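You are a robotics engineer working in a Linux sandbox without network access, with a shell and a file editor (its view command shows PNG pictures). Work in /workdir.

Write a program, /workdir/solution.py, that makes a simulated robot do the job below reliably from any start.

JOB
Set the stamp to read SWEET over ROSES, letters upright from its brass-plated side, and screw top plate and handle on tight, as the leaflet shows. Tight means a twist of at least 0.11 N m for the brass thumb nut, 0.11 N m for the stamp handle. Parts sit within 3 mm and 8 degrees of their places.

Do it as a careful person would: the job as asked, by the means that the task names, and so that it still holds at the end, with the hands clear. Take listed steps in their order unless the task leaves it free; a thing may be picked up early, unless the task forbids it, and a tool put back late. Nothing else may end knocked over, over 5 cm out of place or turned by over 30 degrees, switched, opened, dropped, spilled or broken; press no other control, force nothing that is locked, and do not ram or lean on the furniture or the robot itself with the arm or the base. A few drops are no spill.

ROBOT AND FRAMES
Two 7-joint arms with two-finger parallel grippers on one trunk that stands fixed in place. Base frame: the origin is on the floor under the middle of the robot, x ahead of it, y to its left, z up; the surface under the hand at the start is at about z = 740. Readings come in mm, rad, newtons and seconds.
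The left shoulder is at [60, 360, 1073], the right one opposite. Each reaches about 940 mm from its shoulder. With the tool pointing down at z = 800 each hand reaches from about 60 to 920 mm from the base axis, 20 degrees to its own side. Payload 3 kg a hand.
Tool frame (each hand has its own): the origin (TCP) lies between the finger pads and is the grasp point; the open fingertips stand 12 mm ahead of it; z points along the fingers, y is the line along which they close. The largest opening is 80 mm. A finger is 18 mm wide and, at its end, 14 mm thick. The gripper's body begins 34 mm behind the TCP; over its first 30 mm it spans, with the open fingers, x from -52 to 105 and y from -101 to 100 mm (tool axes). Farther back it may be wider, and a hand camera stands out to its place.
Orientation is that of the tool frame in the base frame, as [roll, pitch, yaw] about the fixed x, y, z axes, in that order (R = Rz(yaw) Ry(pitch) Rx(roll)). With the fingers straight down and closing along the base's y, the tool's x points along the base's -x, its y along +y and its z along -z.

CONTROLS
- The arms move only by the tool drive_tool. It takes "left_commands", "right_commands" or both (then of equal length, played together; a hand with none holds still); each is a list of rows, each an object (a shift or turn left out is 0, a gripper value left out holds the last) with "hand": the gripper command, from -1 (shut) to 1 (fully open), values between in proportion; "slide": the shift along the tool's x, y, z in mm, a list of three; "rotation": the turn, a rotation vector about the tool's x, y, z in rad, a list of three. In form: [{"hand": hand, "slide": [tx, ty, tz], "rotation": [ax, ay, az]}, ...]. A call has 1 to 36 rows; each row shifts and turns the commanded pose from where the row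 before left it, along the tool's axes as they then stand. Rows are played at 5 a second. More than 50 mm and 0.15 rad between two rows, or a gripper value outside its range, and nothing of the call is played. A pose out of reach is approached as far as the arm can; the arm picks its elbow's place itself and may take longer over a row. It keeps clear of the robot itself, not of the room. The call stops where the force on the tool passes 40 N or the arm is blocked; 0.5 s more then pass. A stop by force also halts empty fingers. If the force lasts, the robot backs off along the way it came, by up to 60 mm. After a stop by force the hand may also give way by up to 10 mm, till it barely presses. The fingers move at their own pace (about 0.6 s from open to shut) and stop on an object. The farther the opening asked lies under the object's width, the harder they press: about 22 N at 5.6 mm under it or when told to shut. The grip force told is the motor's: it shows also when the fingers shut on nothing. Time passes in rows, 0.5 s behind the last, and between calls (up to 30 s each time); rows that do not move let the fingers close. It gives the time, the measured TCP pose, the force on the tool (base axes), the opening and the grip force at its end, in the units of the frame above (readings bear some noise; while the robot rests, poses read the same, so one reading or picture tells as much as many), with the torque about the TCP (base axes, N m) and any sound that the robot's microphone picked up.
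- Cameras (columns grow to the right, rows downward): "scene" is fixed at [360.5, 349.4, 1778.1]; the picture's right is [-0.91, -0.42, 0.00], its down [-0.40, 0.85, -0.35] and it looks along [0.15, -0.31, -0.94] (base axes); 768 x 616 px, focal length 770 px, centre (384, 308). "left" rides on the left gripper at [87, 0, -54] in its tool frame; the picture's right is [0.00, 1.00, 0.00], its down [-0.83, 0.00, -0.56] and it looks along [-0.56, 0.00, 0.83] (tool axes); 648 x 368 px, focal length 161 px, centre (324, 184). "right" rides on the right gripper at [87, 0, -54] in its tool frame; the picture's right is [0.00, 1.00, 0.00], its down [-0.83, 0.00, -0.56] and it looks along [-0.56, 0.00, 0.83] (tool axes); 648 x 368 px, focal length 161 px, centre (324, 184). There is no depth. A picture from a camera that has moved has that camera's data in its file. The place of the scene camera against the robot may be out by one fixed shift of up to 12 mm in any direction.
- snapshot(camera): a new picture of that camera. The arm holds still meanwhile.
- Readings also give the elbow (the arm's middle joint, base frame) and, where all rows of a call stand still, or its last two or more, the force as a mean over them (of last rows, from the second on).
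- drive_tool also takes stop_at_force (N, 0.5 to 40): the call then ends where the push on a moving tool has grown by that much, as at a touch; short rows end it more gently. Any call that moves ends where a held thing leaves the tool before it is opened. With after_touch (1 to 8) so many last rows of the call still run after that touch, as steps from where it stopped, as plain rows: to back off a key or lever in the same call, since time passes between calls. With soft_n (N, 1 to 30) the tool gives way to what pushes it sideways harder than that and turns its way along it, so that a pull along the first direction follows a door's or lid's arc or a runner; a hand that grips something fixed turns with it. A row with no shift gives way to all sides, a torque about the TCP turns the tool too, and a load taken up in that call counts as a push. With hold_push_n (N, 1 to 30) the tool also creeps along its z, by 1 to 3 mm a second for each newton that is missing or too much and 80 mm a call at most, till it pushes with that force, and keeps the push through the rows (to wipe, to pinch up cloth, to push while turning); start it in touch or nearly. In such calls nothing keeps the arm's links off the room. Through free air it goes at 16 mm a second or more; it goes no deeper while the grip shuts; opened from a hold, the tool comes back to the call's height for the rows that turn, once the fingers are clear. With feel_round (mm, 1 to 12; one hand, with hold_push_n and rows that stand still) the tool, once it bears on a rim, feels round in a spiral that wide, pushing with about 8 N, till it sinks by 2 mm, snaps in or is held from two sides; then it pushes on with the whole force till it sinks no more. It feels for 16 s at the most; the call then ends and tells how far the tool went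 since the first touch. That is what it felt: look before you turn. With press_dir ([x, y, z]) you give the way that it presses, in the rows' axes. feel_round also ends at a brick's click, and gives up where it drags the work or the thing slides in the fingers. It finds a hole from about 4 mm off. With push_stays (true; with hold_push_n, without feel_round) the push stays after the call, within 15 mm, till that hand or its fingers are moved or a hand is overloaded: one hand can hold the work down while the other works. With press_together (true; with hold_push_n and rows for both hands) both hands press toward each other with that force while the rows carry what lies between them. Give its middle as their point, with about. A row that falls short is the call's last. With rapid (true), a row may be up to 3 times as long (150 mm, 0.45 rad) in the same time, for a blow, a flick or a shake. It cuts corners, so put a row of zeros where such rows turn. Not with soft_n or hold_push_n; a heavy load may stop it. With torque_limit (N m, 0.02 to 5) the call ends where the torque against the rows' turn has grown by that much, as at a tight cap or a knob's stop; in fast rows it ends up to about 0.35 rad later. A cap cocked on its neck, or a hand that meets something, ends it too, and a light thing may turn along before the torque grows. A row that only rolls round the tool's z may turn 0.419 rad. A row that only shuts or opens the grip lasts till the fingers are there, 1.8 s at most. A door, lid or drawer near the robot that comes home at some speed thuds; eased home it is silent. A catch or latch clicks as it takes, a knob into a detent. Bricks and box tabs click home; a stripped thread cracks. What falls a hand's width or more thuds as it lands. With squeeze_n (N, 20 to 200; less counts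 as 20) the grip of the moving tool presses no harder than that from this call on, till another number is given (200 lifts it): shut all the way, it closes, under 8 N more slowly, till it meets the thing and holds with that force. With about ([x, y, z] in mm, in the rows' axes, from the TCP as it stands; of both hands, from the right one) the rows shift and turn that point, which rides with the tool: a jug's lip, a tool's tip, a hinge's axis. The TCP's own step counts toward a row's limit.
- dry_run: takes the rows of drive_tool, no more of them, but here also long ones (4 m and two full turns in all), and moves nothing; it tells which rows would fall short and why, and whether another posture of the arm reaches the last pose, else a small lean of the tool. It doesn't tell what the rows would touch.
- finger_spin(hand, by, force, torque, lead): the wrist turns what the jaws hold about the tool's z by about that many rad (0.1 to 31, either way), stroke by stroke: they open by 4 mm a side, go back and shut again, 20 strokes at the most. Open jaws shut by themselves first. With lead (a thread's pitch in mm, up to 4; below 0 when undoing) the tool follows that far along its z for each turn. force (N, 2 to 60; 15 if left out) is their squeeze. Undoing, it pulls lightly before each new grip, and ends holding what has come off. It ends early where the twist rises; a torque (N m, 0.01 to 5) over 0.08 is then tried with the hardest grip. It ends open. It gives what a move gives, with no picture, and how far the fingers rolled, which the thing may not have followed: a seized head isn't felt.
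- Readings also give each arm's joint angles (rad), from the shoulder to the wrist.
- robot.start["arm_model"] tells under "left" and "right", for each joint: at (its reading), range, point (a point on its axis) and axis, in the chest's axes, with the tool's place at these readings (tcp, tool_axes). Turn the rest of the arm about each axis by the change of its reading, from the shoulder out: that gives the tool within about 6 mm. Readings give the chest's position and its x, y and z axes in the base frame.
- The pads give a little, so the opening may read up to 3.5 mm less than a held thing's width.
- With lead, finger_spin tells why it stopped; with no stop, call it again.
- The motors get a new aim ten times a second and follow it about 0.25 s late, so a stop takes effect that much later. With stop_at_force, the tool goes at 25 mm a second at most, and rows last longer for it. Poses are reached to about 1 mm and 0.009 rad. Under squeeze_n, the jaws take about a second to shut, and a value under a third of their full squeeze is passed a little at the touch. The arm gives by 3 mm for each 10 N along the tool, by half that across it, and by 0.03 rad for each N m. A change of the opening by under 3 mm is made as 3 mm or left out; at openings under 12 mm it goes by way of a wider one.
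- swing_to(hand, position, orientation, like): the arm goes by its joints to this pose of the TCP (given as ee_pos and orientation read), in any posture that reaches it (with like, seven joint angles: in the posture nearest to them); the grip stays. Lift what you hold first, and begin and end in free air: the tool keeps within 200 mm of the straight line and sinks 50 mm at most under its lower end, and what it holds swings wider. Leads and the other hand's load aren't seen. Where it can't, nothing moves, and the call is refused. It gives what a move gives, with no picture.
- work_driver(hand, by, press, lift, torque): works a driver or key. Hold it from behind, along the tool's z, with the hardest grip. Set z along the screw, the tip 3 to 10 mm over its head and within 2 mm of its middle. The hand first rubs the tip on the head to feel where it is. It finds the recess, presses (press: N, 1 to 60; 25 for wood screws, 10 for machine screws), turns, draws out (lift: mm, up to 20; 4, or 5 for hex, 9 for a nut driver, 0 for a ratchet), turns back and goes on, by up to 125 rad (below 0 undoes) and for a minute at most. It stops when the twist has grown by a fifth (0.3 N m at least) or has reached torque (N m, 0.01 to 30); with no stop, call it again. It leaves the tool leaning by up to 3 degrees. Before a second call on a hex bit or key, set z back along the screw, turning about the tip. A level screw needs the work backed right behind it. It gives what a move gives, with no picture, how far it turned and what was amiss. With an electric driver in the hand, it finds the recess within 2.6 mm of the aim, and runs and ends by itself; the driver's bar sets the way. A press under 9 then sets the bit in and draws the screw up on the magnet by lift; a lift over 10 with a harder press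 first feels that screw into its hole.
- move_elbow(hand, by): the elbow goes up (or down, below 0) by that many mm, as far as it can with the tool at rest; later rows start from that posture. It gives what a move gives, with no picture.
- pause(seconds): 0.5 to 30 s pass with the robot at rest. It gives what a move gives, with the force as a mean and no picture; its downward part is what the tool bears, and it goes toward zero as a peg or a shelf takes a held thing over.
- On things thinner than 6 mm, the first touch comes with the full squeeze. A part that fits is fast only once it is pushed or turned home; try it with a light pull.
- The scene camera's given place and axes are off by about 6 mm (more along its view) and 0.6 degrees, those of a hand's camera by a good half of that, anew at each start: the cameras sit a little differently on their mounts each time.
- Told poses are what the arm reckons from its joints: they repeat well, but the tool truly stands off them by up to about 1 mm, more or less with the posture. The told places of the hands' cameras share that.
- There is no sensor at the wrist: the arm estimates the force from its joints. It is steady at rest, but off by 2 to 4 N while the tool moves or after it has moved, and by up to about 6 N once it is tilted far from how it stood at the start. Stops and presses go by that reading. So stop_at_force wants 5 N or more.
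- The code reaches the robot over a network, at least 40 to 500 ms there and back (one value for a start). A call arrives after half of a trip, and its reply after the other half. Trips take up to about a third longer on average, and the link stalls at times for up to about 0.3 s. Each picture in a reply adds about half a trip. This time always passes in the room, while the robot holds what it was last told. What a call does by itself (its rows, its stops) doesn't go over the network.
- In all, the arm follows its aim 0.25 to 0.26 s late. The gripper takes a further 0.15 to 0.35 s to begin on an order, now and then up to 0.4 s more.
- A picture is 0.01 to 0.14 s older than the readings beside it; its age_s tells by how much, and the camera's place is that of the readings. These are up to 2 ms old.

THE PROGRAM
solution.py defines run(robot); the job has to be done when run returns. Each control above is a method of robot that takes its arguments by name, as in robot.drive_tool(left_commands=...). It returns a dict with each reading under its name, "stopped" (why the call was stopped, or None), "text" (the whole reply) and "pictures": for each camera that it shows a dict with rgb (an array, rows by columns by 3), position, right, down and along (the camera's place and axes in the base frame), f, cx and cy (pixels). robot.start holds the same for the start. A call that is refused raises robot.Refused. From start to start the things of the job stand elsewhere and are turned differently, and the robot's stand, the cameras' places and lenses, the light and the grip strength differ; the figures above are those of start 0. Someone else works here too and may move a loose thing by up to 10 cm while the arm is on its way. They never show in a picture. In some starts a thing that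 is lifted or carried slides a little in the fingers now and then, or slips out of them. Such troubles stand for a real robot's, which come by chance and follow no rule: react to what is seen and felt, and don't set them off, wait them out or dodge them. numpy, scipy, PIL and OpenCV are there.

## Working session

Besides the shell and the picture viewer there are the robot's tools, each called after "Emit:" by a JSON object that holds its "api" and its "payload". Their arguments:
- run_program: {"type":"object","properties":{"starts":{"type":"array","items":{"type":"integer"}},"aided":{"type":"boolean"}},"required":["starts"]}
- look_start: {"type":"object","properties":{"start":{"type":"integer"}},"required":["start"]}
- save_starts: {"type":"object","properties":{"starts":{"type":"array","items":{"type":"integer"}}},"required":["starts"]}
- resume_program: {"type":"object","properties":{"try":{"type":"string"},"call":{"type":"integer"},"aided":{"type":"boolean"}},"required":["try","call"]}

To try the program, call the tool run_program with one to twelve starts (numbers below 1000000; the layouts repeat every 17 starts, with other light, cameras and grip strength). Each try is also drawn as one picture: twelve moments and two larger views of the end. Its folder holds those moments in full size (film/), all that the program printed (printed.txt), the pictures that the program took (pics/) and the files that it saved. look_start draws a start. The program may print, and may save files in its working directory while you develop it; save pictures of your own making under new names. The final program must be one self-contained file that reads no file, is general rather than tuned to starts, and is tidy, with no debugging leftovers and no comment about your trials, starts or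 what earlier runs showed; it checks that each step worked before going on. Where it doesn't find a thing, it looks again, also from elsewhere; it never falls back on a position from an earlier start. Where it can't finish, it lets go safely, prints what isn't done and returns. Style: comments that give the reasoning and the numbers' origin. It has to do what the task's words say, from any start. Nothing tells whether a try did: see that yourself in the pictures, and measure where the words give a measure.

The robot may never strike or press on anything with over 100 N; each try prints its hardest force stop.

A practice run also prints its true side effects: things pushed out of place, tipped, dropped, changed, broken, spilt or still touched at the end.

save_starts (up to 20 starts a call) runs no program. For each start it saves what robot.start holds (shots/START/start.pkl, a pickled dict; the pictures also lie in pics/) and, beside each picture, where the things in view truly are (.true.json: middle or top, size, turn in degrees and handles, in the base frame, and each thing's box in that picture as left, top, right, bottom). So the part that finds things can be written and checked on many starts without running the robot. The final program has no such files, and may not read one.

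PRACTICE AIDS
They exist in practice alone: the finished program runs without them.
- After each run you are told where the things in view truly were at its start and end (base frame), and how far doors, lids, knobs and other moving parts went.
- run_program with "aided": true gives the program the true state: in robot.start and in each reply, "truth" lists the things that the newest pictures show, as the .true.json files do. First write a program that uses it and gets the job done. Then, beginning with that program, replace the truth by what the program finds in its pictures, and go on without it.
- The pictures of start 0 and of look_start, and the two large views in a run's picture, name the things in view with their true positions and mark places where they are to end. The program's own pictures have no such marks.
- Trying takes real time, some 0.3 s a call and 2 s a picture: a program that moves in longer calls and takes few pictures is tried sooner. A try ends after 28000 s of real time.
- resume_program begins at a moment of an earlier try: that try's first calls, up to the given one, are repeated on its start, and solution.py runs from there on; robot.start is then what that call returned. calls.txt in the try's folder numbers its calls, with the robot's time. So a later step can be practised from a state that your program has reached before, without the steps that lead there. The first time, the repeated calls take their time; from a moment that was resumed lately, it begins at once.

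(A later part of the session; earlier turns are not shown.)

View /workdir/viz/m0.png

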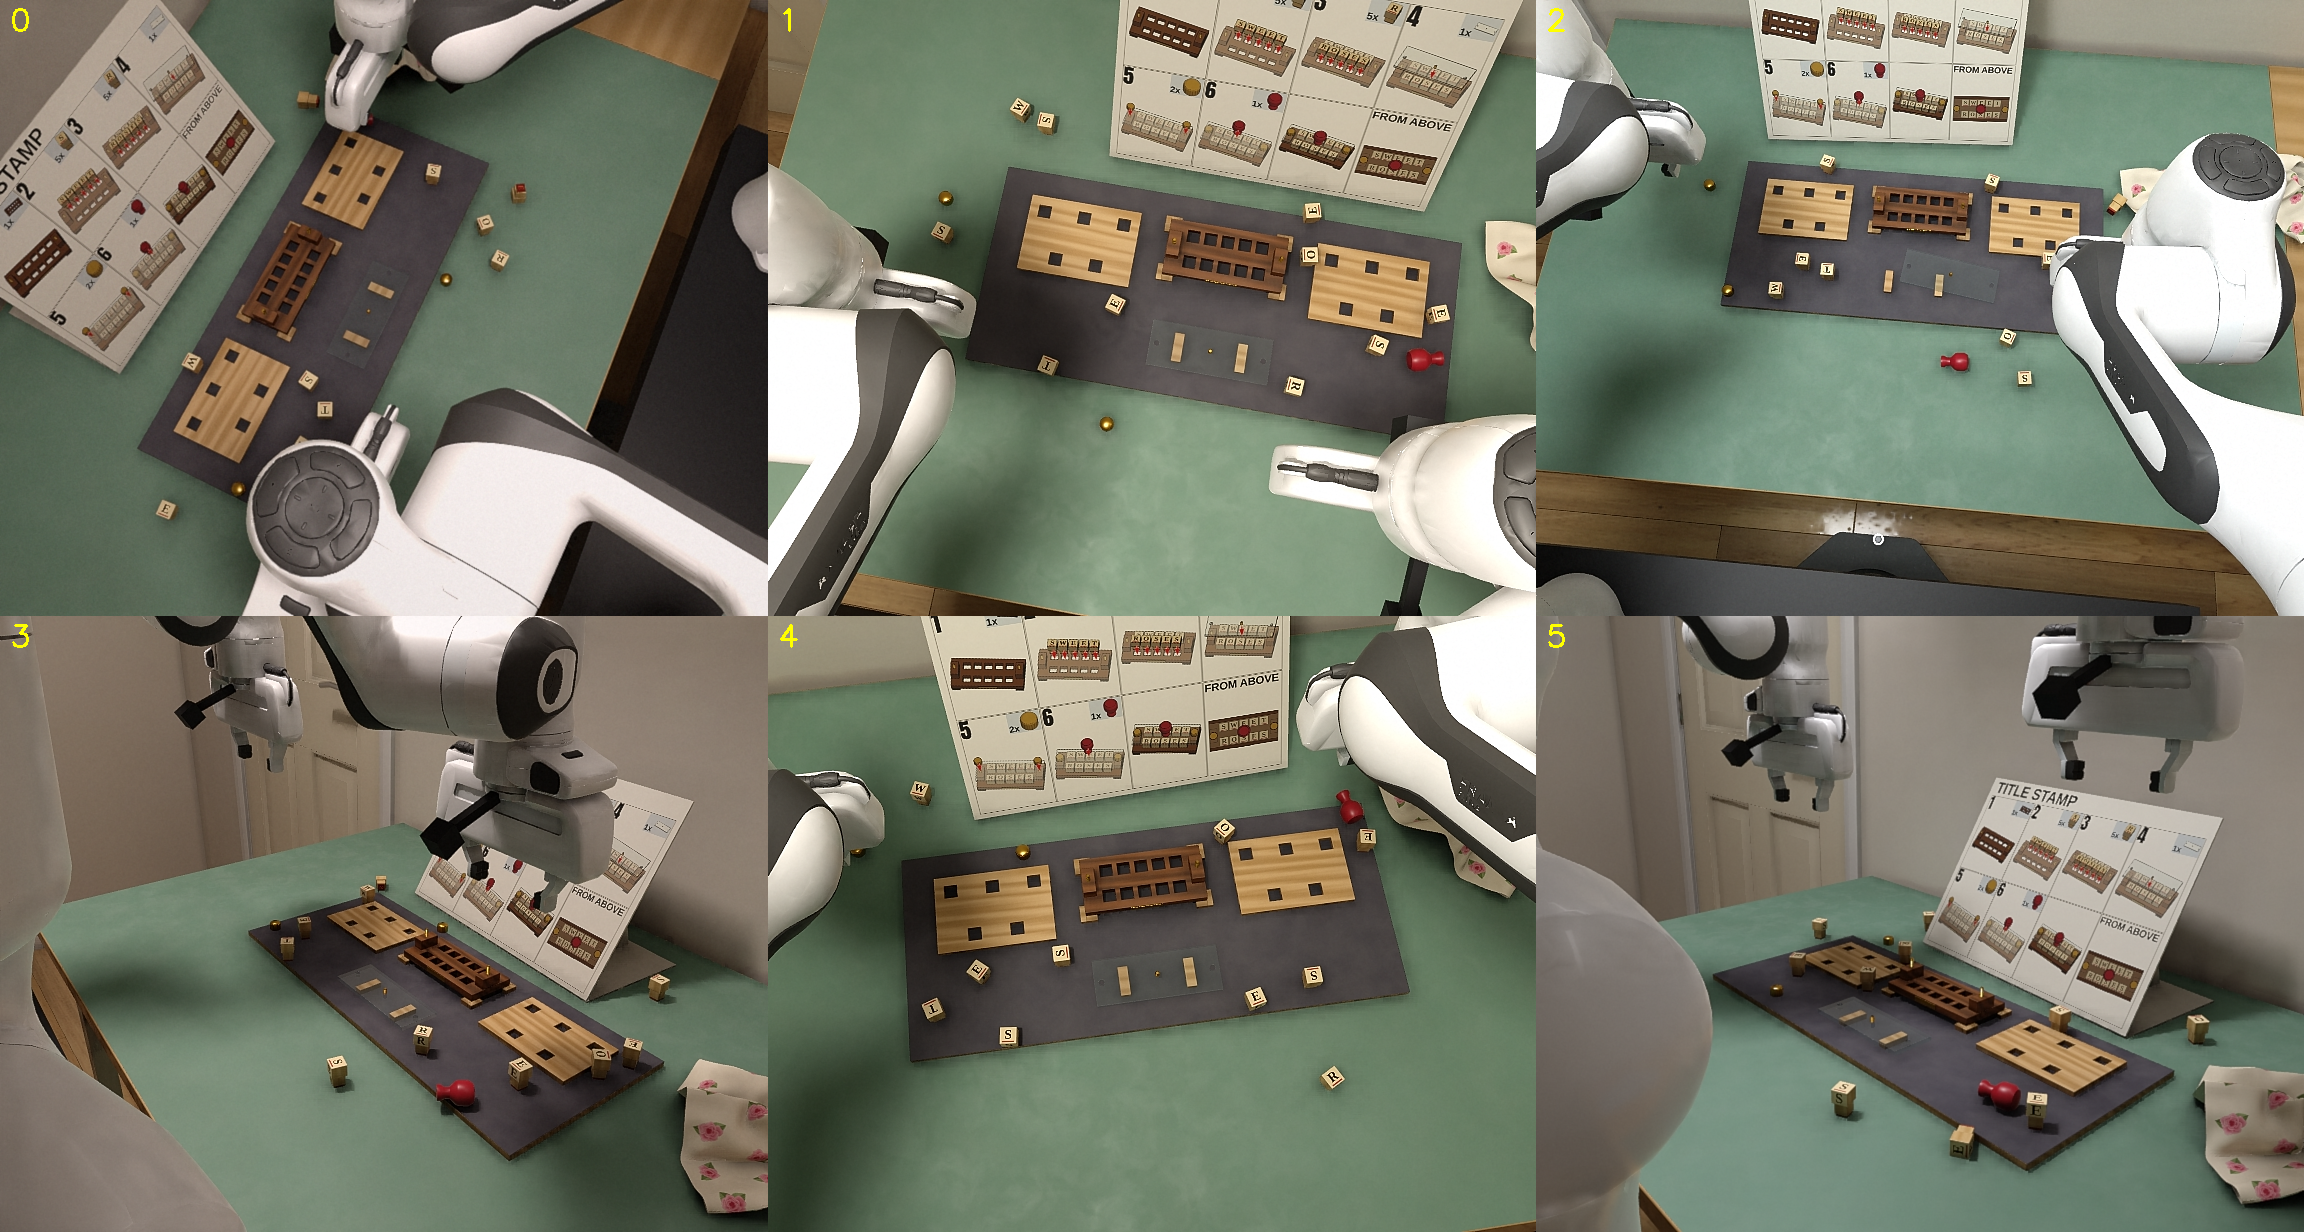

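View /workdir/viz/m1.png

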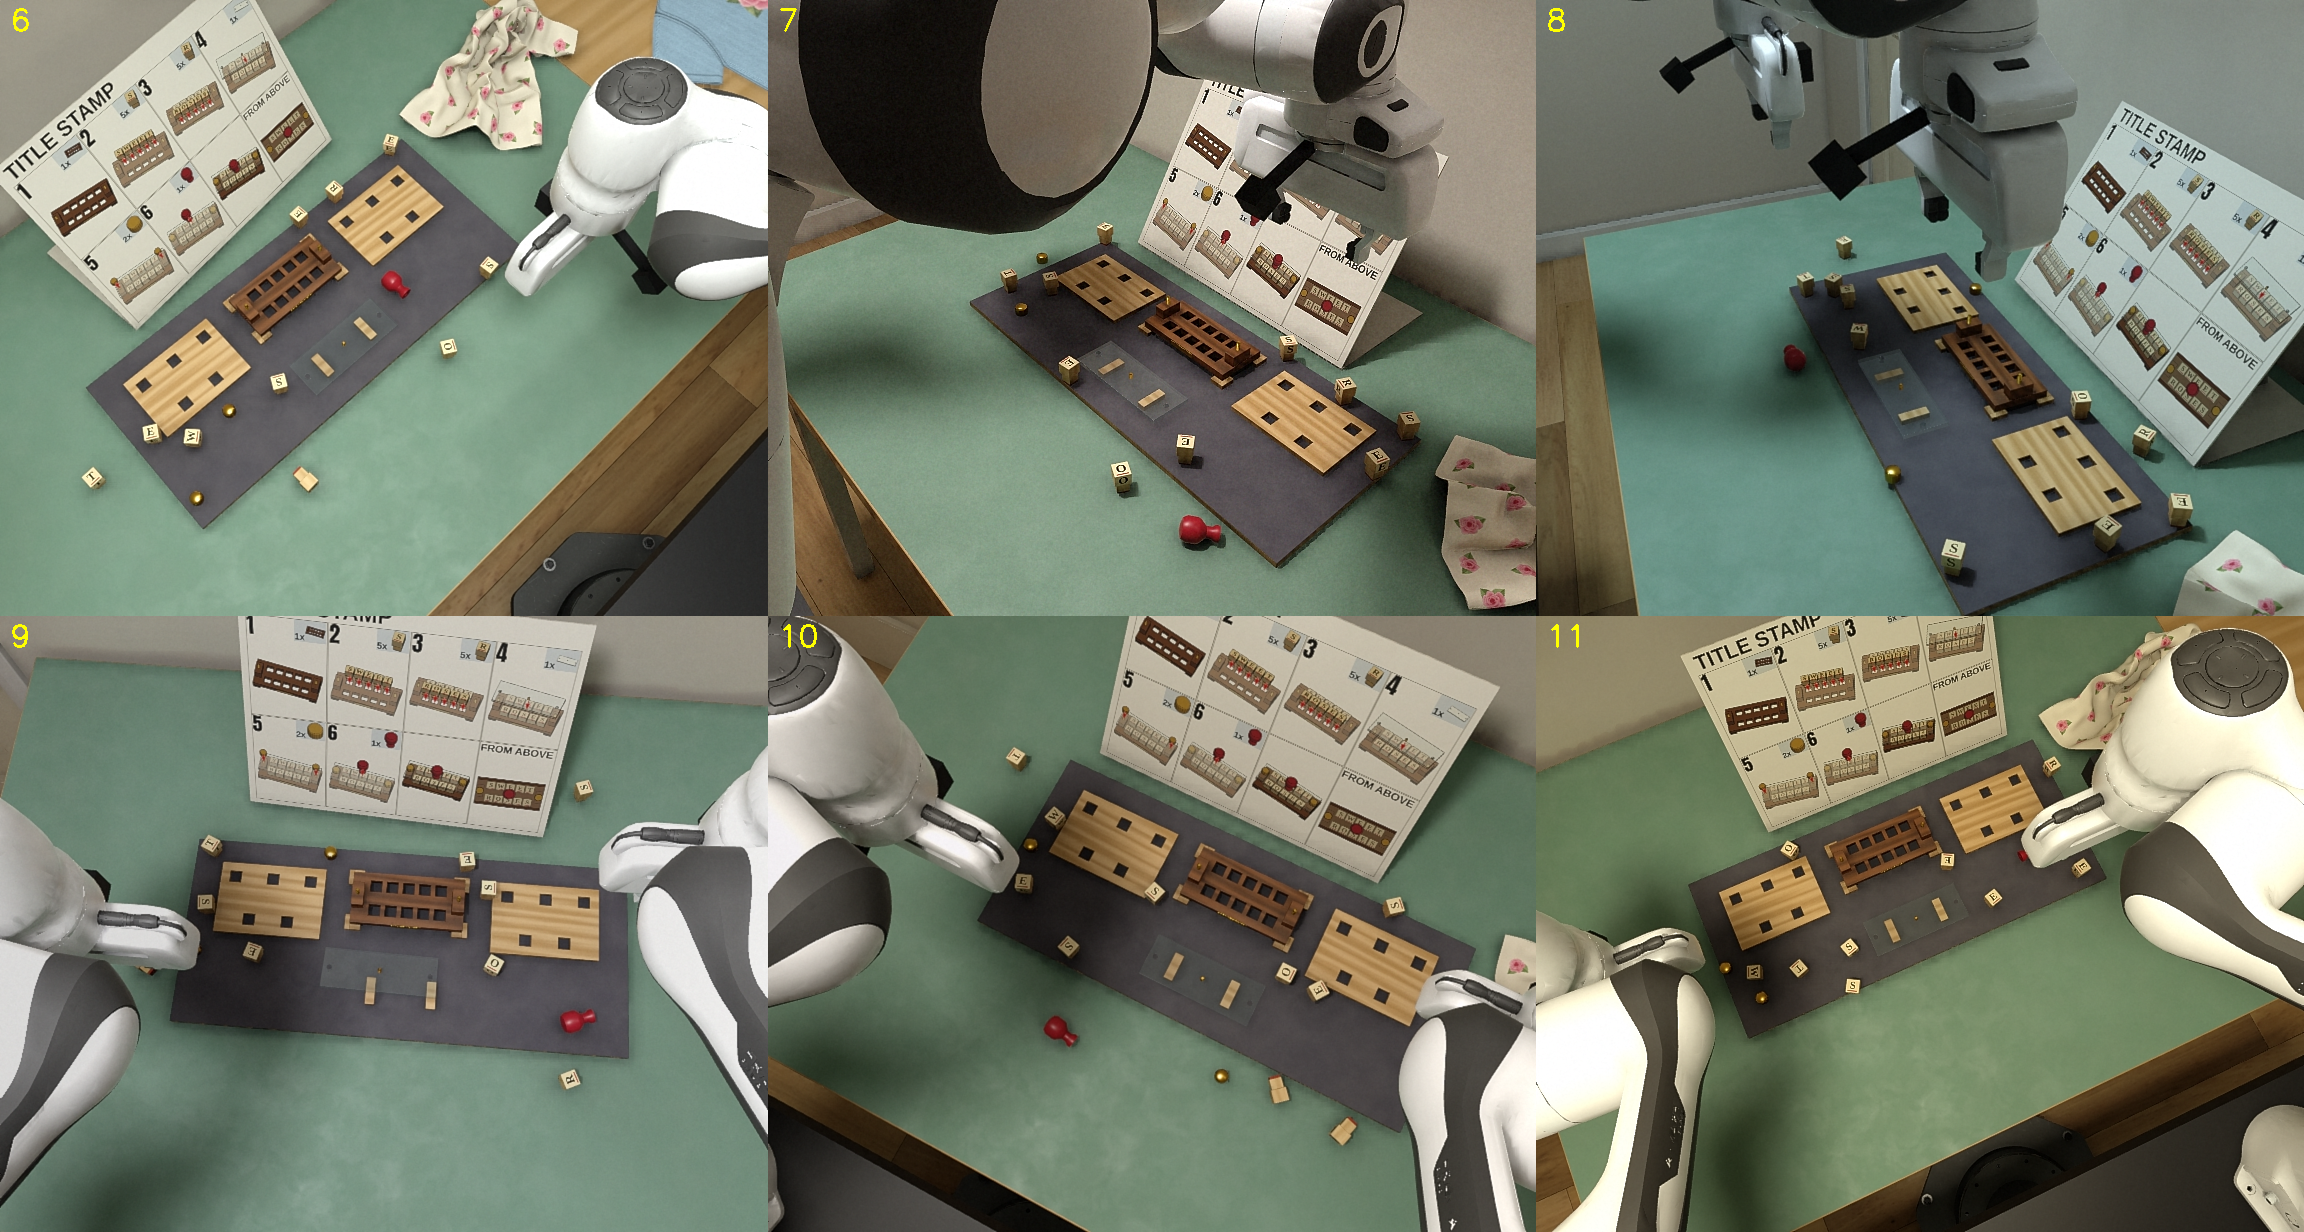

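View /workdir/viz/m2.png

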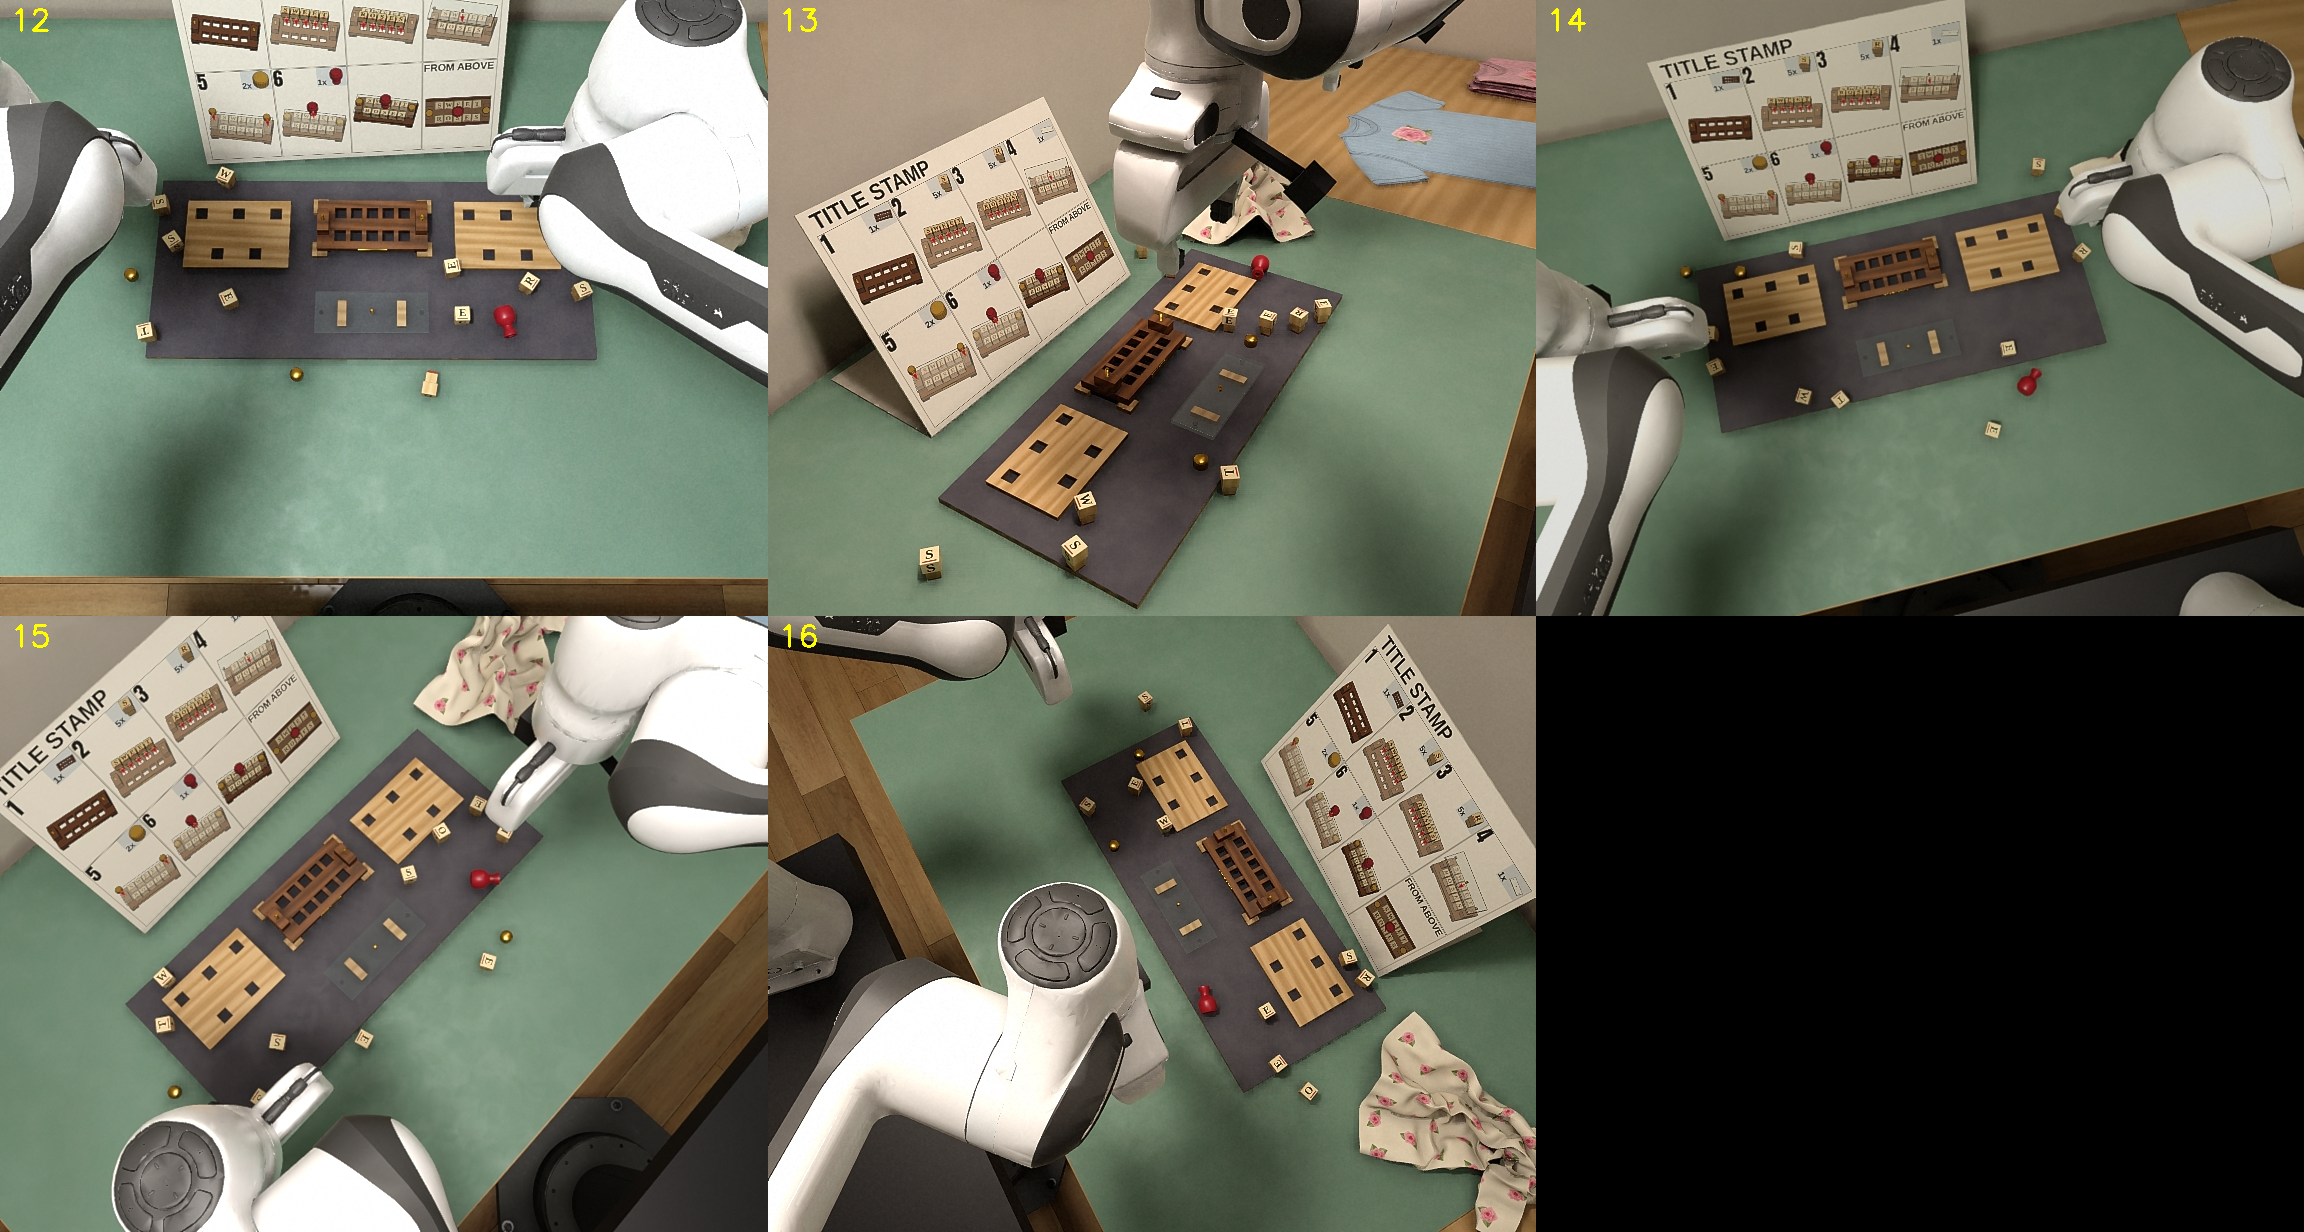

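```bash
cd /workdir; python3 -c "
import json,pickle
for s in range(10,17):
    th={}
    for c in ['scene','left','right']:
        for t in json.load(open(f'shots/{s}/pics/000_{c}.true.json'))['things']:
            th[(t['name'],tuple(t['centre']))]=t
    print('start',s)
    for k,t in sorted(th.items()):
        print(' ',t['name'][:8],*[int(v) for v in t['centre']],t.get('yaw'),t.get('tilt'), end=';')
    print()
for s in range(17):
    d=pickle.load(open(f'shots/{s}/start.pkl','rb'))
    p=d['pictures']
    print(s,d['left_ee_pos'],d['right_ee_pos'],d['left_orientation'],d['chest position'],p['scene']['position'],p['scene']['f'],p['scene']['rgb'].shape,p['left']['f'],p['right']['f'],p['left']['rgb'].shape)
"
```

```text
start 10
  brass th 450 -135 747 99.0 0;  brass th 609 225 756 -107.0 0;  clear to 547 -60 764 -90.0 0;  floral c 744 -575 766 None None;  letter b 459 -296 749 157.0 90;  letter b 467 -203 749 34.0 90;  letter b 506 109 765 166.0 0;  letter b 555 202 765 -68.0 0;  letter b 597 -196 765 54.0 0;  letter b 599 -151 765 -1.0 0;  letter b 619 44 765 -107.0 0;  letter b 653 209 765 -13.0 0;  letter b 709 302 756 174.0 0;  letter b 741 -239 765 40.0 0;  stamp ha 408 71 753 -7.0 79;  stamp ho 672 -60 773 -90.0 0;
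start 11
  brass th 583 248 756 97.0 0;  brass th 647 281 756 112.0 0;  clear to 597 -10 764 -90.0 0;  letter b 540 117 765 -120.0 0;  letter b 564 -272 765 -170.0 0;  letter b 576 -128 765 -75.0 0;  letter b 595 99 765 -74.0 0;  letter b 597 179 765 108.0 0;  letter b 619 241 765 159.0 0;  letter b 658 -90 765 62.0 0;  letter b 662 -292 765 -82.0 0;  letter b 733 -307 765 -173.0 0;  letter b 774 123 765 -55.0 0;  stamp ha 622 -219 763 4.0 90;  stamp ho 722 -10 773 -90.0 0;  stamp pr 667 -10 748 -90.0 0;
start 12
  brass th 465 189 747 -98.0 0;  brass th 604 421 747 -76.0 0;  clear to 547 90 764 -90.0 0;  letter b 453 13 749 -101.0 90;  letter b 515 384 765 105.0 0;  letter b 540 -29 765 -89.0 0;  letter b 561 279 765 -153.0 0;  letter b 575 -190 765 -66.0 0;  letter b 585 -120 765 -35.0 0;  letter b 607 -17 765 10.0 0;  letter b 643 360 765 -54.0 0;  letter b 698 382 765 -167.0 0;  letter b 740 295 765 -114.0 0;  stamp ha 535 -89 763 104.0 90;  stamp ho 672 90 773 -90.0 0;  stamp pr 617 90 748 -90.0 0;
start 13
  brass th 516 201 756 170.0 0;  brass th 558 -30 756 165.0 0;  clear to 547 90 764 -90.0 0;  letter b 475 212 756 -55.0 0;  letter b 493 -129 765 130.0 0;  letter b 514 -91 765 -11.0 0;  letter b 549 -64 765 -89.0 0;  letter b 564 383 765 162.0 0;  letter b 587 331 765 142.0 0;  letter b 598 -44 765 -164.0 0;  letter b 687 460 756 -136.0 0;  letter b 736 -122 765 -70.0 0;  letter b 811 -159 756 33.0 0;  stamp ha 619 -195 763 15.0 90;  stamp ho 672 90 773 -90.0 0;  stamp pr 617 90 748 -90.0 0;
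start 14
  brass th 726 219 756 64.0 0;  brass th 749 305 747 13.0 0;  clear to 547 -10 764 -90.0 0;  floral c 744 -525 766 None None;  letter b 398 -102 756 150.0 0;  letter b 491 105 765 117.0 0;  letter b 508 -154 765 176.0 0;  letter b 508 156 765 152.0 0;  letter b 581 276 765 104.0 0;  letter b 629 -306 765 122.0 0;  letter b 634 277 765 -103.0 0;  letter b 708 -299 765 -44.0 0;  letter b 736 125 765 -16.0 0;  letter b 790 -282 756 70.0 0;  stamp ha 455 -176 753 -130.0 79;  stamp ho 672 -10 773 -90.0 0;
start 15
  brass th 525 -105 747 -8.0 0;  brass th 707 372 747 15.0 0;  clear to 647 40 764 -90.0 0;  letter b 519 -54 756 116.0 0;  letter b 569 142 756 105.0 0;  letter b 612 293 765 101.0 0;  letter b 629 -214 765 -76.0 0;  letter b 649 226 765 35.0 0;  letter b 686 -218 765 15.0 0;  letter b 686 -69 765 -120.0 0;  letter b 696 -149 765 165.0 0;  letter b 777 317 765 -35.0 0;  letter b 826 274 765 -90.0 0;  stamp ha 604 -143 763 135.0 90;  stamp ho 772 40 773 -90.0 0;  stamp pr 717 40 748 -90.0 0;
start 16
  brass th 558 235 756 -113.0 0;  brass th 678 364 756 -72.0 0;  clear to 597 90 764 -90.0 0;  letter b 551 312 765 -155.0 0;  letter b 599 -198 765 97.0 0;  letter b 619 -254 756 19.0 0;  letter b 626 -124 765 1.0 0;  letter b 639 306 765 36.0 0;  letter b 646 221 765 1.0 0;  letter b 739 450 756 9.0 0;  letter b 770 364 765 78.0 0;  letter b 781 -116 765 -14.0 0;  letter b 785 -156 765 -162.0 0;  stamp ha 558 -64 763 -19.0 90;  stamp ho 722 90 773 -90.0 0;  stamp pr 667 90 748 -90.0 0;
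0 [422.2, 334.1, 1077.1] [622.1, -156.6, 997.9] [3.142, 0.0, -3.142] [-0.1, -0.1, 1072.9] [ 360.5  349.4 1778.1] 769.5 (616, 768, 3) 161.4 161.4 (368, 648, 3)
1 [487.5, 406.3, 1042.3] [407.5, -49.7, 1095.7] [3.142, 0.0, 3.142] [-0.2, 0.0, 1073.1] [ 392.   135.  1730.7] 799.8 (616, 768, 3) 161.4 161.4 (368, 648, 3)
2 [600.8, 272.3, 1057.2] [502.1, -320.9, 1024.1] [-3.141, 0.0, 3.141] [0.0, 0.2, 1073.0] [ 197.3 -106.6 1760.8] 681.6 (616, 768, 3) 161.4 161.4 (368, 648, 3)
3 [505.3, 285.2, 1043.1] [556.4, -159.6, 997.9] [-3.141, 0.0, 3.141] [-0.0, 0.1, 1073.0] [  75.7 -622.2 1285.4] 701.0 (616, 768, 3) 161.4 161.4 (368, 648, 3)
4 [610.2, 266.3, 1051.0] [635.4, -289.7, 1075.1] [-3.14, -0.002, -3.138] [0.0, -0.1, 1072.8] [ 245.3   -4.8 1732.1] 846.2 (616, 768, 3) 161.4 161.4 (368, 648, 3)
5 [596.9, 205.8, 1008.2] [607.0, -286.5, 1094.0] [3.141, 0.0, 3.142] [0.0, 0.1, 1073.2] [  10.2 -691.3 1172.1] 761.1 (616, 768, 3) 161.4 161.4 (368, 648, 3)
6 [279.4, 718.6, 1011.1] [480.8, -65.3, 1023.7] [3.141, 0.005, -3.14] [-0.2, 0.1, 1073.0] [ 306.8  373.6 1855.5] 846.2 (616, 768, 3) 161.4 161.4 (368, 648, 3)
7 [579.6, 219.4, 1045.2] [666.6, -208.6, 1045.2] [-3.141, 0.0, -3.142] [-0.2, -0.0, 1073.1] [ 122.1 -585.4 1416. ] 773.5 (616, 768, 3) 161.4 161.4 (368, 648, 3)
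8 [511.7, 168.8, 1053.4] [561.3, -229.0, 1101.1] [-3.141, 0.0, 3.142] [-0.1, 0.0, 1073.1] [ 334.9 -680.2 1367. ] 772.3 (616, 768, 3) 161.4 161.4 (368, 648, 3)
9 [546.7, 266.6, 1066.5] [639.3, -271.9, 1089.6] [-3.141, 0.0, 3.141] [0.0, -0.0, 1073.0] [ 392.8  -11.2 1740.4] 762.8 (616, 768, 3) 161.4 161.4 (368, 648, 3)
10 [480.7, 205.0, 1091.1] [567.8, -349.9, 1006.5] [-3.142, 0.0, 3.141] [-0.1, 0.2, 1073.1] [ 357.2 -100.6 1738.7] 786.3 (616, 768, 3) 161.4 161.4 (368, 648, 3)
11 [593.9, 335.3, 1027.1] [530.5, -198.9, 1099.8] [-3.141, 0.0, -3.141] [0.1, 0.1, 1073.0] [ 388.4   81.5 1753.5] 672.8 (616, 768, 3) 161.4 161.4 (368, 648, 3)
12 [547.8, 370.7, 1086.2] [594.5, -124.3, 1013.4] [3.141, 0.002, -3.141] [0.0, 0.1, 1072.8] [ 253.5   73.9 1695.2] 733.6 (616, 768, 3) 161.4 161.4 (368, 648, 3)
13 [510.1, 242.3, 1087.4] [536.3, -211.4, 1085.5] [3.141, 0.0, 3.141] [0.1, 0.1, 1073.2] [ 254.   745.4 1411.3] 759.9 (616, 768, 3) 161.4 161.4 (368, 648, 3)
14 [536.4, 281.4, 1097.7] [603.3, -305.1, 1009.1] [-3.141, 0.0, -3.14] [-0.2, 0.2, 1073.1] [ 353.7   17.8 1742.9] 662.2 (616, 768, 3) 161.4 161.4 (368, 648, 3)
15 [549.5, 307.5, 1000.7] [595.0, -185.1, 1038.0] [-3.141, 0.0, -3.142] [-0.2, -0.0, 1073.0] [ 489.   194.6 1723.5] 695.9 (616, 768, 3) 161.4 161.4 (368, 648, 3)
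16 [544.4, 404.4, 1027.2] [407.3, -52.2, 1090.5] [3.142, 0.0, 3.141] [0.0, -0.0, 1072.9] [ 405.3 -168.  1733. ] 638.8 (616, 768, 3) 161.4 161.4 (368, 648, 3)
```

```bash
cd /workdir; mkdir -p dev; cat > dev/base0.py <<'EOF'
import numpy as np, cv2, time, pickle
from scipy.spatial.transform import Rotation as Rot

def Rz(a): return Rot.from_euler('z',a).as_matrix()
def Ry(a): return Rot.from_euler('y',a).as_matrix()
def Rx(a): return Rot.from_euler('x',a).as_matrix()
DOWN=np.diag([-1.,1,-1])
def pose(r,h): return np.array(r[h+'_ee_pos'],float), Rot.from_euler('xyz',r[h+'_orientation']).as_matrix()
class B:
    def __init__(s,robot):
        s.robot=robot; s.r=robot.start; s.log=[]
    def rows(s,h,p,R,step=45,rstep=0.14,frm=None):
        p0,R0=frm if frm is not None else pose(s.r,h)
        rv=Rot.from_matrix(R0.T@R).as_rotvec()
        n=max(1,int(np.ceil(max(np.linalg.norm(p-p0)/step,np.linalg.norm(rv)/rstep))))
        out=[];Rc=R0
        for i in range(n):
            out.append({'slide':(Rc.T@(p-p0)/n).tolist(),'rotation':(rv/n).tolist()})
            Rc=Rc@Rot.from_rotvec(rv/n).as_matrix()
        return out
    def go(s,h,p,R,step=45,hand=None,**kw):
        p=np.array(p,float)
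        rows=s.rows(h,p,R,step)
        if hand is not None: rows[0]['hand']=hand
        t=time.time()
        while rows:
            s.r=s.robot.drive_tool(**{h+'_commands':rows[:36]},**kw); rows=rows[36:]
            if s.r['stopped']: break
        q,Q=pose(s.r,h)
        print('go',h,p.round(1),'err',(q-p).round(2),Rot.from_matrix(Q@R.T).as_rotvec().round(4),s.r['stopped'],'t',s.r['clock'],'real',round(time.time()-t,2),list(s.r.get('pictures',{})),'F',s.r[h+'_contact_force'],'w',s.r[h+'_width'])
        return s.r
    def snap(s,c,name=''):
        t=time.time()
        r=s.robot.snapshot(camera=c)
        s.log.append((name,c,r,s.r))
        print('snap',name,round(time.time()-t,2),[k for k in r])
        return r
    def save(s):
        pickle.dump(s.log,open('log.pkl','wb'))
EOF
cat > dev/e1.py <<'EOF'
def run(robot):
    b=B(robot)
    print([k for k in robot.start])
    print(robot.start.get('truth'))
    print([x for x in dir(robot) if not x.startswith('_')])
    b.go('left',[422,450,1050],DOWN)
    print(b.r['text'])
    h='right'
    b.go(h,[600,40,950],DOWN)
    r=b.snap(h,'a'); print(r['text'])
    b.go(h,[690,40,860],DOWN); b.snap(h,'b')
    b.go(h,[690,40,815],DOWN); b.snap(h,'c')
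    b.go(h,[560,40,800],DOWN); b.snap(h,'plate')
    b.go(h,[560,40,860],DOWN)
    b.go(h,[760,40,860],DOWN@Ry(0.3)); b.snap(h,'d')
    b.go(h,[700,40,900],DOWN@Ry(-0.5)); b.snap(h,'leaf')
    b.go(h,[700,-237,860],DOWN)
    b.go(h,[715,-237,805],DOWN); b.snap(h,'handle')
    b.go(h,[790,-242,790],DOWN); b.snap(h,'lying')
    b.go(h,[790,-242,860],DOWN)
    b.go(h,[440,-227,860],DOWN)
    b.go(h,[440,-227,795],DOWN); b.snap(h,'upside')
    b.go(h,[460,-130,795],DOWN); b.snap(h,'blocks')
    b.go(h,[480,-58,795],DOWN); b.snap(h,'nut')
    b.go(h,[480,-300,1000],DOWN); b.snap('scene','scene')
    b.save()
EOF
cat dev/base0.py dev/e1.py > solution.py
```

```text
(no output)
```

Emit:
{"api": "run_program", "payload": {"starts": [0], "aided": true}}

```text
start 0: the program ran to its end; ended at 34 s after 29 calls; force stops 0; side effects: none; picture: runs/002_start0/film.png
truly, at the start (base frame, mm): letter block middle [553.0, -195.0, 765.0], turned 14.0 degrees; letter block middle [730.0, 209.0, 765.0], turned 90.0 degrees; letter block middle [787.0, -242.0, 749.0], turned 18.0 degrees; letter block middle [664.0, 391.0, 756.0], turned -176.0 degrees; letter block middle [538.0, 191.0, 765.0], turned 25.0 degrees; letter block middle [412.0, -111.0, 756.0], turned -4.0 degrees; letter block middle [453.0, -154.0, 756.0], turned 135.0 degrees; letter block middle [576.0, 165.0, 765.0], turned 82.0 degrees; letter block middle [427.0, -227.0, 756.0], turned 120.0 degrees; letter block middle [543.0, 246.0, 765.0], turned -95.0 degrees; clear top plate middle [547.0, 40.0, 764.0], turned -90.0 degrees; brass thumb nut middle [470.0, -58.0, 747.0], turned 144.0 degrees; brass thumb nut middle [597.0, 329.0, 756.0], turned -45.0 degrees; stamp handle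 middle [698.0, -237.0, 762.0], turned 159.0 degrees; stamp holder middle [672.0, 40.0, 773.0], turned -90.0 degrees; stamp project board middle [617.0, 40.0, 748.0], turned -90.0 degrees
truly, at the end (base frame, mm): letter block middle [553.0, -195.0, 765.0], turned 14.0 degrees; letter block middle [730.0, 209.0, 765.0], turned 90.0 degrees; letter block middle [787.0, -242.0, 749.0], turned 18.0 degrees; letter block middle [664.0, 391.0, 756.0], turned -176.0 degrees; letter block middle [538.0, 191.0, 765.0], turned 25.0 degrees; letter block middle [412.0, -111.0, 756.0], turned -4.0 degrees; letter block middle [453.0, -154.0, 756.0], turned 135.0 degrees; letter block middle [576.0, 165.0, 765.0], turned 82.0 degrees; letter block middle [427.0, -227.0, 756.0], turned 120.0 degrees; letter block middle [543.0, 246.0, 765.0], turned -95.0 degrees; clear top plate middle [547.0, 40.0, 764.0], turned -90.0 degrees; brass thumb nut middle [470.0, -58.0, 747.0], turned 144.0 degrees; brass thumb nut middle [597.0, 329.0, 756.0], turned -45.0 degrees; stamp handle middle [698.0, -237.0, 762.0], turned 159.0 degrees; floral cloth middle [744.0, -475.0, 766.0], its own corners [[788.0, -519.0, 740.0], [697.0, -613.0, 758.0], [612.0, -395.0, 740.0], [759.0, -293.0, 740.0]], 29% lying open; stamp project board middle [617.0, 40.0, 748.0], turned -90.0 degrees
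0.45 [] F [2.0, -0.7, 1.1] w 80.1
snap b 0.48 ['stopped', 'text', 'taken', 'truth', 'pictures']
go right [690.  40. 815.] err [ 0.3  0.2 -0.2] [-0.0016  0.     -0.0006] None t 7.8 real 0.3 [] F [0.7, -0.1, 1.4] w 80.1
snap c 0.38 ['stopped', 'text', 'taken', 'truth', 'pictures']
go right [560.  40. 800.] err [-0.3 -1.6  0.6] [ 0.0016 -0.005  -0.0016] None t 9.5 real 0.34 [] F [0.6, -1.6, -0.9] w 80.1
snap plate 0.48 ['stopped', 'text', 'taken', 'truth', 'pictures']
go right [560.  40. 860.] err [ 0.3  1.1 -0.4] [-0.0006 -0.      0.0006] None t 11.0 real 0.28 [] F [1.0, -1.0, 0.8] w 80.1
go right [760.  40. 860.] err [-49.    0.7  -0.9] [ 0.0009 -0.071   0.0084] None t 12.9 real 0.53 [] F [0.0, -2.1, 1.3] w 80.1
snap d 0.53 ['stopped', 'text', 'taken', 'truth', 'pictures']
go right [700.  40. 900.] err [ 0.1  0.5 -0.1] [ 0.0067  0.002  -0.001 ] None t 15.5 real 0.52 [] F [2.1, 1.0, 0.1] w 80.1
snap leaf 0.42 ['stopped', 'text', 'taken', 'truth', 'pictures']
go right [ 700. -237.  860.] err [-1.  -1.5  2. ] [-0.0016 -0.002  -0.0016] None t 18.1 real 0.52 [] F [1.7, -1.2, 2.0] w 80.1
go right [ 715. -237.  805.] err [-0.3  0.7 -0.3] [-0.0076  0.005  -0.0016] None t 19.2 real 0.38 [] F [1.6, 0.2, 1.8] w 80.1
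snap handle 0.41 ['stopped', 'text', 'taken', 'truth', 'pictures']
go right [ 790. -242.  790.] err [-0.6 -0.9 -0.1] [ 0.0056  0.003  -0.0016] None t 20.8 real 0.3 [] F [2.0, -1.6, 1.4] w 80.1
snap lying 0.38 ['stopped', 'text', 'taken', 'truth', 'pictures']
go right [ 790. -242.  860.] err [0.  0.7 0.1] [-0.0036 -0.007  -0.0016] None t 22.2 real 0.32 [] F [2.8, -1.9, 2.6] w 80.1
go right [ 440. -227.  860.] err [ 0.3 -1.4  0.7] [ 0.0016 -0.002  -0.0004] None t 25.3 real 0.62 [] F [2.1, -1.3, 1.2] w 80.1
go right [ 440. -227.  795.] err [ 0.3  0.9 -0.2] [-0.0004  0.003   0.0066] None t 26.5 real 0.39 [] F [0.5, -0.2, 1.7] w 80.1
snap upside 0.43 ['stopped', 'text', 'taken', 'truth', 'pictures']
go right [ 460. -130.  795.] err [ 0.  -1.5  0. ] [ 0.0016  0.003  -0.0036] None t 28.9 real 0.42 [] F [1.5, -0.7, 1.6] w 80.1
snap blocks 0.34 ['stopped', 'text', 'taken', 'truth', 'pictures']
go right [480. -58. 795.] err [-0.4  0.6  0.4] [-0.0016 -0.002  -0.0036] None t 30.6 real 0.31 [] F [0.4, -0.6, 1.3] w 80.1
snap nut 0.5 ['stopped', 'text', 'taken', 'truth', 'pictures']
go right [ 480. -300. 1000.] err [ 1.1  0.3 -0.6] [0.0016 0.     0.0004] None t 34.0 real 0.59 [] F [1.9, -3.0, -0.1] w 80.1
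snap scene 0.59 ['stopped', 'text', 'taken', 'truth', 'pictures']
```

```bash
cd /workdir; ls -R runs/002_start0 | head -80; cat runs/002_start0/calls.txt; cut -c1-900 runs/002_start0/printed.txt | head -50
```

```text
runs/002_start0:
calls.txt
film
film.png
log.pkl
pics
printed.txt
solution.py

runs/002_start0/film:
00_0s.png
01_6s.png
02_6s.png
03_13s.png
04_18s.png
05_18s.png
06_25s.png
07_25s.png
08_31s.png
09_34s.png
10_34s.png
11_34s.png

runs/002_start0/pics:
000_left.json
000_left.png
000_right.json
000_right.png
000_scene.json
000_scene.png
003_right.json
003_right.png
006_right.json
006_right.png
008_right.json
008_right.png
010_right.json
010_right.png
014_right.json
014_right.png
016_right.json
016_right.png
020_right.json
020_right.png
022_right.json
022_right.png
027_right.json
027_right.png
029_right.json
029_right.png
032_right.json
032_right.png
034_scene.json
034_scene.png
1 1.4 s drive_tool
2 3.9 s drive_tool
3 4.1 s snapshot
4 6.4 s drive_tool
5 6.6 s snapshot
6 7.8 s drive_tool
7 8.1 s snapshot
8 9.5 s drive_tool
9 9.7 s snapshot
10 11.0 s drive_tool
11 12.9 s drive_tool
12 13.1 s snapshot
13 15.5 s drive_tool
14 15.7 s snapshot
15 18.1 s drive_tool
16 19.2 s drive_tool
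17 19.5 s snapshot
18 20.8 s drive_tool
19 21.0 s snapshot
20 22.2 s drive_tool
21 25.3 s drive_tool
22 26.5 s drive_tool
23 26.7 s snapshot
24 28.9 s drive_tool
25 29.1 s snapshot
26 30.6 s drive_tool
27 30.9 s snapshot
28 34.0 s drive_tool
29 34.3 s snapshot
['stopped', 'text', 'clock', 'left_ee_pos', 'left_orientation', 'left_contact_force', 'left_wrist_torque', 'left_width', 'left_gripper_force', 'left_joint angles', 'left_elbow', 'right_ee_pos', 'right_orientation', 'right_contact_force', 'right_wrist_torque', 'right_width', 'right_gripper_force', 'right_joint angles', 'right_elbow', 'chest position', 'chest axes', 'truth', 'pictures', 'arm_model']
[{'name': 'letter block', 'centre': [553.0, -195.0, 765.0], 'size': [19.0, 19.0, 32.0], 'yaw': 14.0, 'tilt': 0, 'foot_top_z': [749.0, 781.0]}, {'name': 'letter block', 'centre': [730.0, 209.0, 765.0], 'size': [19.0, 19.0, 32.0], 'yaw': 90.0, 'tilt': 0, 'foot_top_z': [749.0, 781.0]}, {'name': 'letter block', 'centre': [787.0, -242.0, 749.0], 'size': [19.0, 19.0, 32.0], 'yaw': 18.0, 'tilt': 90, 'foot_top_z': [740.0, 759.0]}, {'name': 'letter block', 'centre': [664.0, 391.0, 756.0], 'size': [19.0, 19.0, 32.0], 'yaw': -176.0, 'tilt': 0, 'foot_top_z': [740.0, 772.0]}, {'name': 'letter block', 'centre': [538.0, 191.0, 765.0], 'size': [19.0, 19.0, 32.0], 'yaw': 25.0, 'tilt': 0, 'foot_top_z': [749.0, 781.0]}, {'name': 'letter block', 'centre': [412.0, -111.0, 756.0], 'size': [19.0, 19.0, 32.0], 'yaw': -4.0, 'tilt': 0, 'foot_top_z': [740.0, 772.0]}, {'name': 'letter block', 'centre': [453.0, -154
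['Refused', 'start']
go left [ 422.  450. 1050.] err [-0.6  0.3  0.1] [-0.0016  0.     -0.0004] None t 1.4 real 0.37 [] F [1.6, -0.5, 0.4] w 80.1
clock: 1.4
left_ee_pos: [421.4, 450.3, 1050.1]
left_orientation: [-3.14, 0.0, -3.142]
left_contact_force: [1.6, -0.5, 0.4]
left_wrist_torque: [0.07, 0.3, 0.1]
left_width: 80.1
left_gripper_force: 0.0
left_joint angles: [-0.075, -0.527, -0.164, 2.642, -0.094, 1.023, -0.166]
left_elbow: [-29.0, 366.9, 1387.0]
right_ee_pos: [622.2, -156.8, 997.8]
right_orientation: [-3.141, 0.0, 3.141]
right_contact_force: [0.8, -0.6, 0.1]
right_wrist_torque: [0.05, 0.07, -0.02]
right_width: 80.1
right_gripper_force: 0.1
right_joint angles: [0.271, 0.223, 0.08, 1.974, -0.023, 0.946, 0.361]
right_elbow: [203.2, -313.0, 1363.0]
left joints allow a turn about the tool's z of: [4.363, -3.142]
chest position: [-0.1, 0.0, 1072.9]
chest axes: [[1.0, 0.0, 0.0], [0.0, 1.0, -0.0001], [0.0, 0.0001, 1.0]]
go right [600.  40. 950.] err [-0.1 -0.2  0.2] [-0.0006  0.     -0.0006] None t 3.9 real 0.51 [] F [2.1, -2.0, -0.1] w 80.1
snap a 0.39 ['stopped', 'text', 'taken', 'truth', 'pictures']
taken
go right [690.  40. 860.] err [-0.2  0.4  0.3] [-0.0006  0.     -0.0006] None t 6.4 real 0.45 [] F [2.0, -0.7, 1.1] w 80.1
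snap b 0.48 ['stopped', 'text', 'taken', 'truth', 'pictures']
go right [690.  40. 815.] err [ 0.3  0.2 -0.2] [-0.0016  0.     -0.0006] None t 7.8 real 0.3 [] F [0.7, -0.1, 1.4] w 80.1
snap c 0.38 ['stopped', 'text', 'taken', 'truth', 'pictures']
go right [560.  40. 800.] err [-0.3 -1.6  0.6] [ 0.0016 -0.005  -0.0016] None t 9.5 real 0.34 [] F [0.6, -1.6, -0.9] w 80.1
snap plate 0.48 ['stopped', 'text', 'taken', 'truth', 'pictures']
go right [560.  40. 860.] err [ 0.3  1.1 -0.4] [-0.0006 -0.      0.0006] None t 11.0 real 0.28 [] F [1.0, -1.0, 0.8] w 80.1
go right [760.  40. 860.] err [-49.    0.7  -0.9] [ 0.0009 -0.071   0.0084] None t 12.9 real 0.53 [] F [0.0, -2.1, 1.3] w 80.1
snap d 0.53 ['stopped', 'text', 'taken', 'truth', 'pictures']
go right [700.  40. 900.] err [ 0.1  0.5 -0.1] [ 0.0067  0.002  -0.001 ] None t 15.5 real 0.52 [] F [2.1, 1.0, 0.1] w 80.1
snap leaf 0.42 ['stopped', 'text', 'taken', 'truth', 'pictures']
go right [ 700. -237.  860.] err [-1.  -1.5  2. ] [-0.0016 -0.002  -0.0016] None t 18.1 real 0.52 [] F [1.7, -1.2, 2.0] w 80.1
go right [ 715. -237.  805.] err [-0.3  0.7 -0.3] [-0.0076  0.005  -0.0016] None t 19.2 real 0.38 [] F [1.6, 0.2, 1.8] w 80.1
snap handle 0.41 ['stopped', 'text', 'taken', 'truth', 'pictures']
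go right [ 790. -242.  790.] err [-0.6 -0.9 -0.1] [ 0.0056  0.003  -0.0016] None t 20.8 real 0.3 [] F [2.0, -1.6, 1.4] w 80.1
snap lying 0.38 ['stopped', 'text', 'taken', 'truth', 'pictures']
go right [ 790. -242.  860.] err [0.  0.7 0.1] [-0.0036 -0.007  -0.0016] None t 22.2 real 0.32 [] F [2.8, -1.9, 2.6] w 80.1
go right [ 440. -227.  860.] err [ 0.3 -1.4  0.7] [ 0.0016 -0.002  -0.0004] None t 25.3 real 0.62 [] F [2.1, -1.3, 1.2] w 80.1
go right [ 440. -227.  795.] err [ 0.3  0.9 -0.2] [-0.0004  0.003   0.0066] None t 26.5 real 0.39 [] F [0.5, -0.2, 1.7] w 80.1
snap upside 0.43 ['stopped', 'text', 'taken', 'truth', 'pictures']
go right [ 460. -130.  795.] err [ 0.  -1.5  0. ] [ 0.0016  0.003  -0.0036] None t 28.9 real 0.42 [] F [1.5, -0.7, 1.6] w 80.1
snap blocks 0.34 ['stopped', 'text', 'taken', 'truth', 'pictures']
go right [480. -58. 795.] err [-0.4  0.6  0.4] [-0.0016 -0.002  -0.0036] None t 30.6 real 0.31 [] F [0.4, -0.6, 1.3] w 80.1
```

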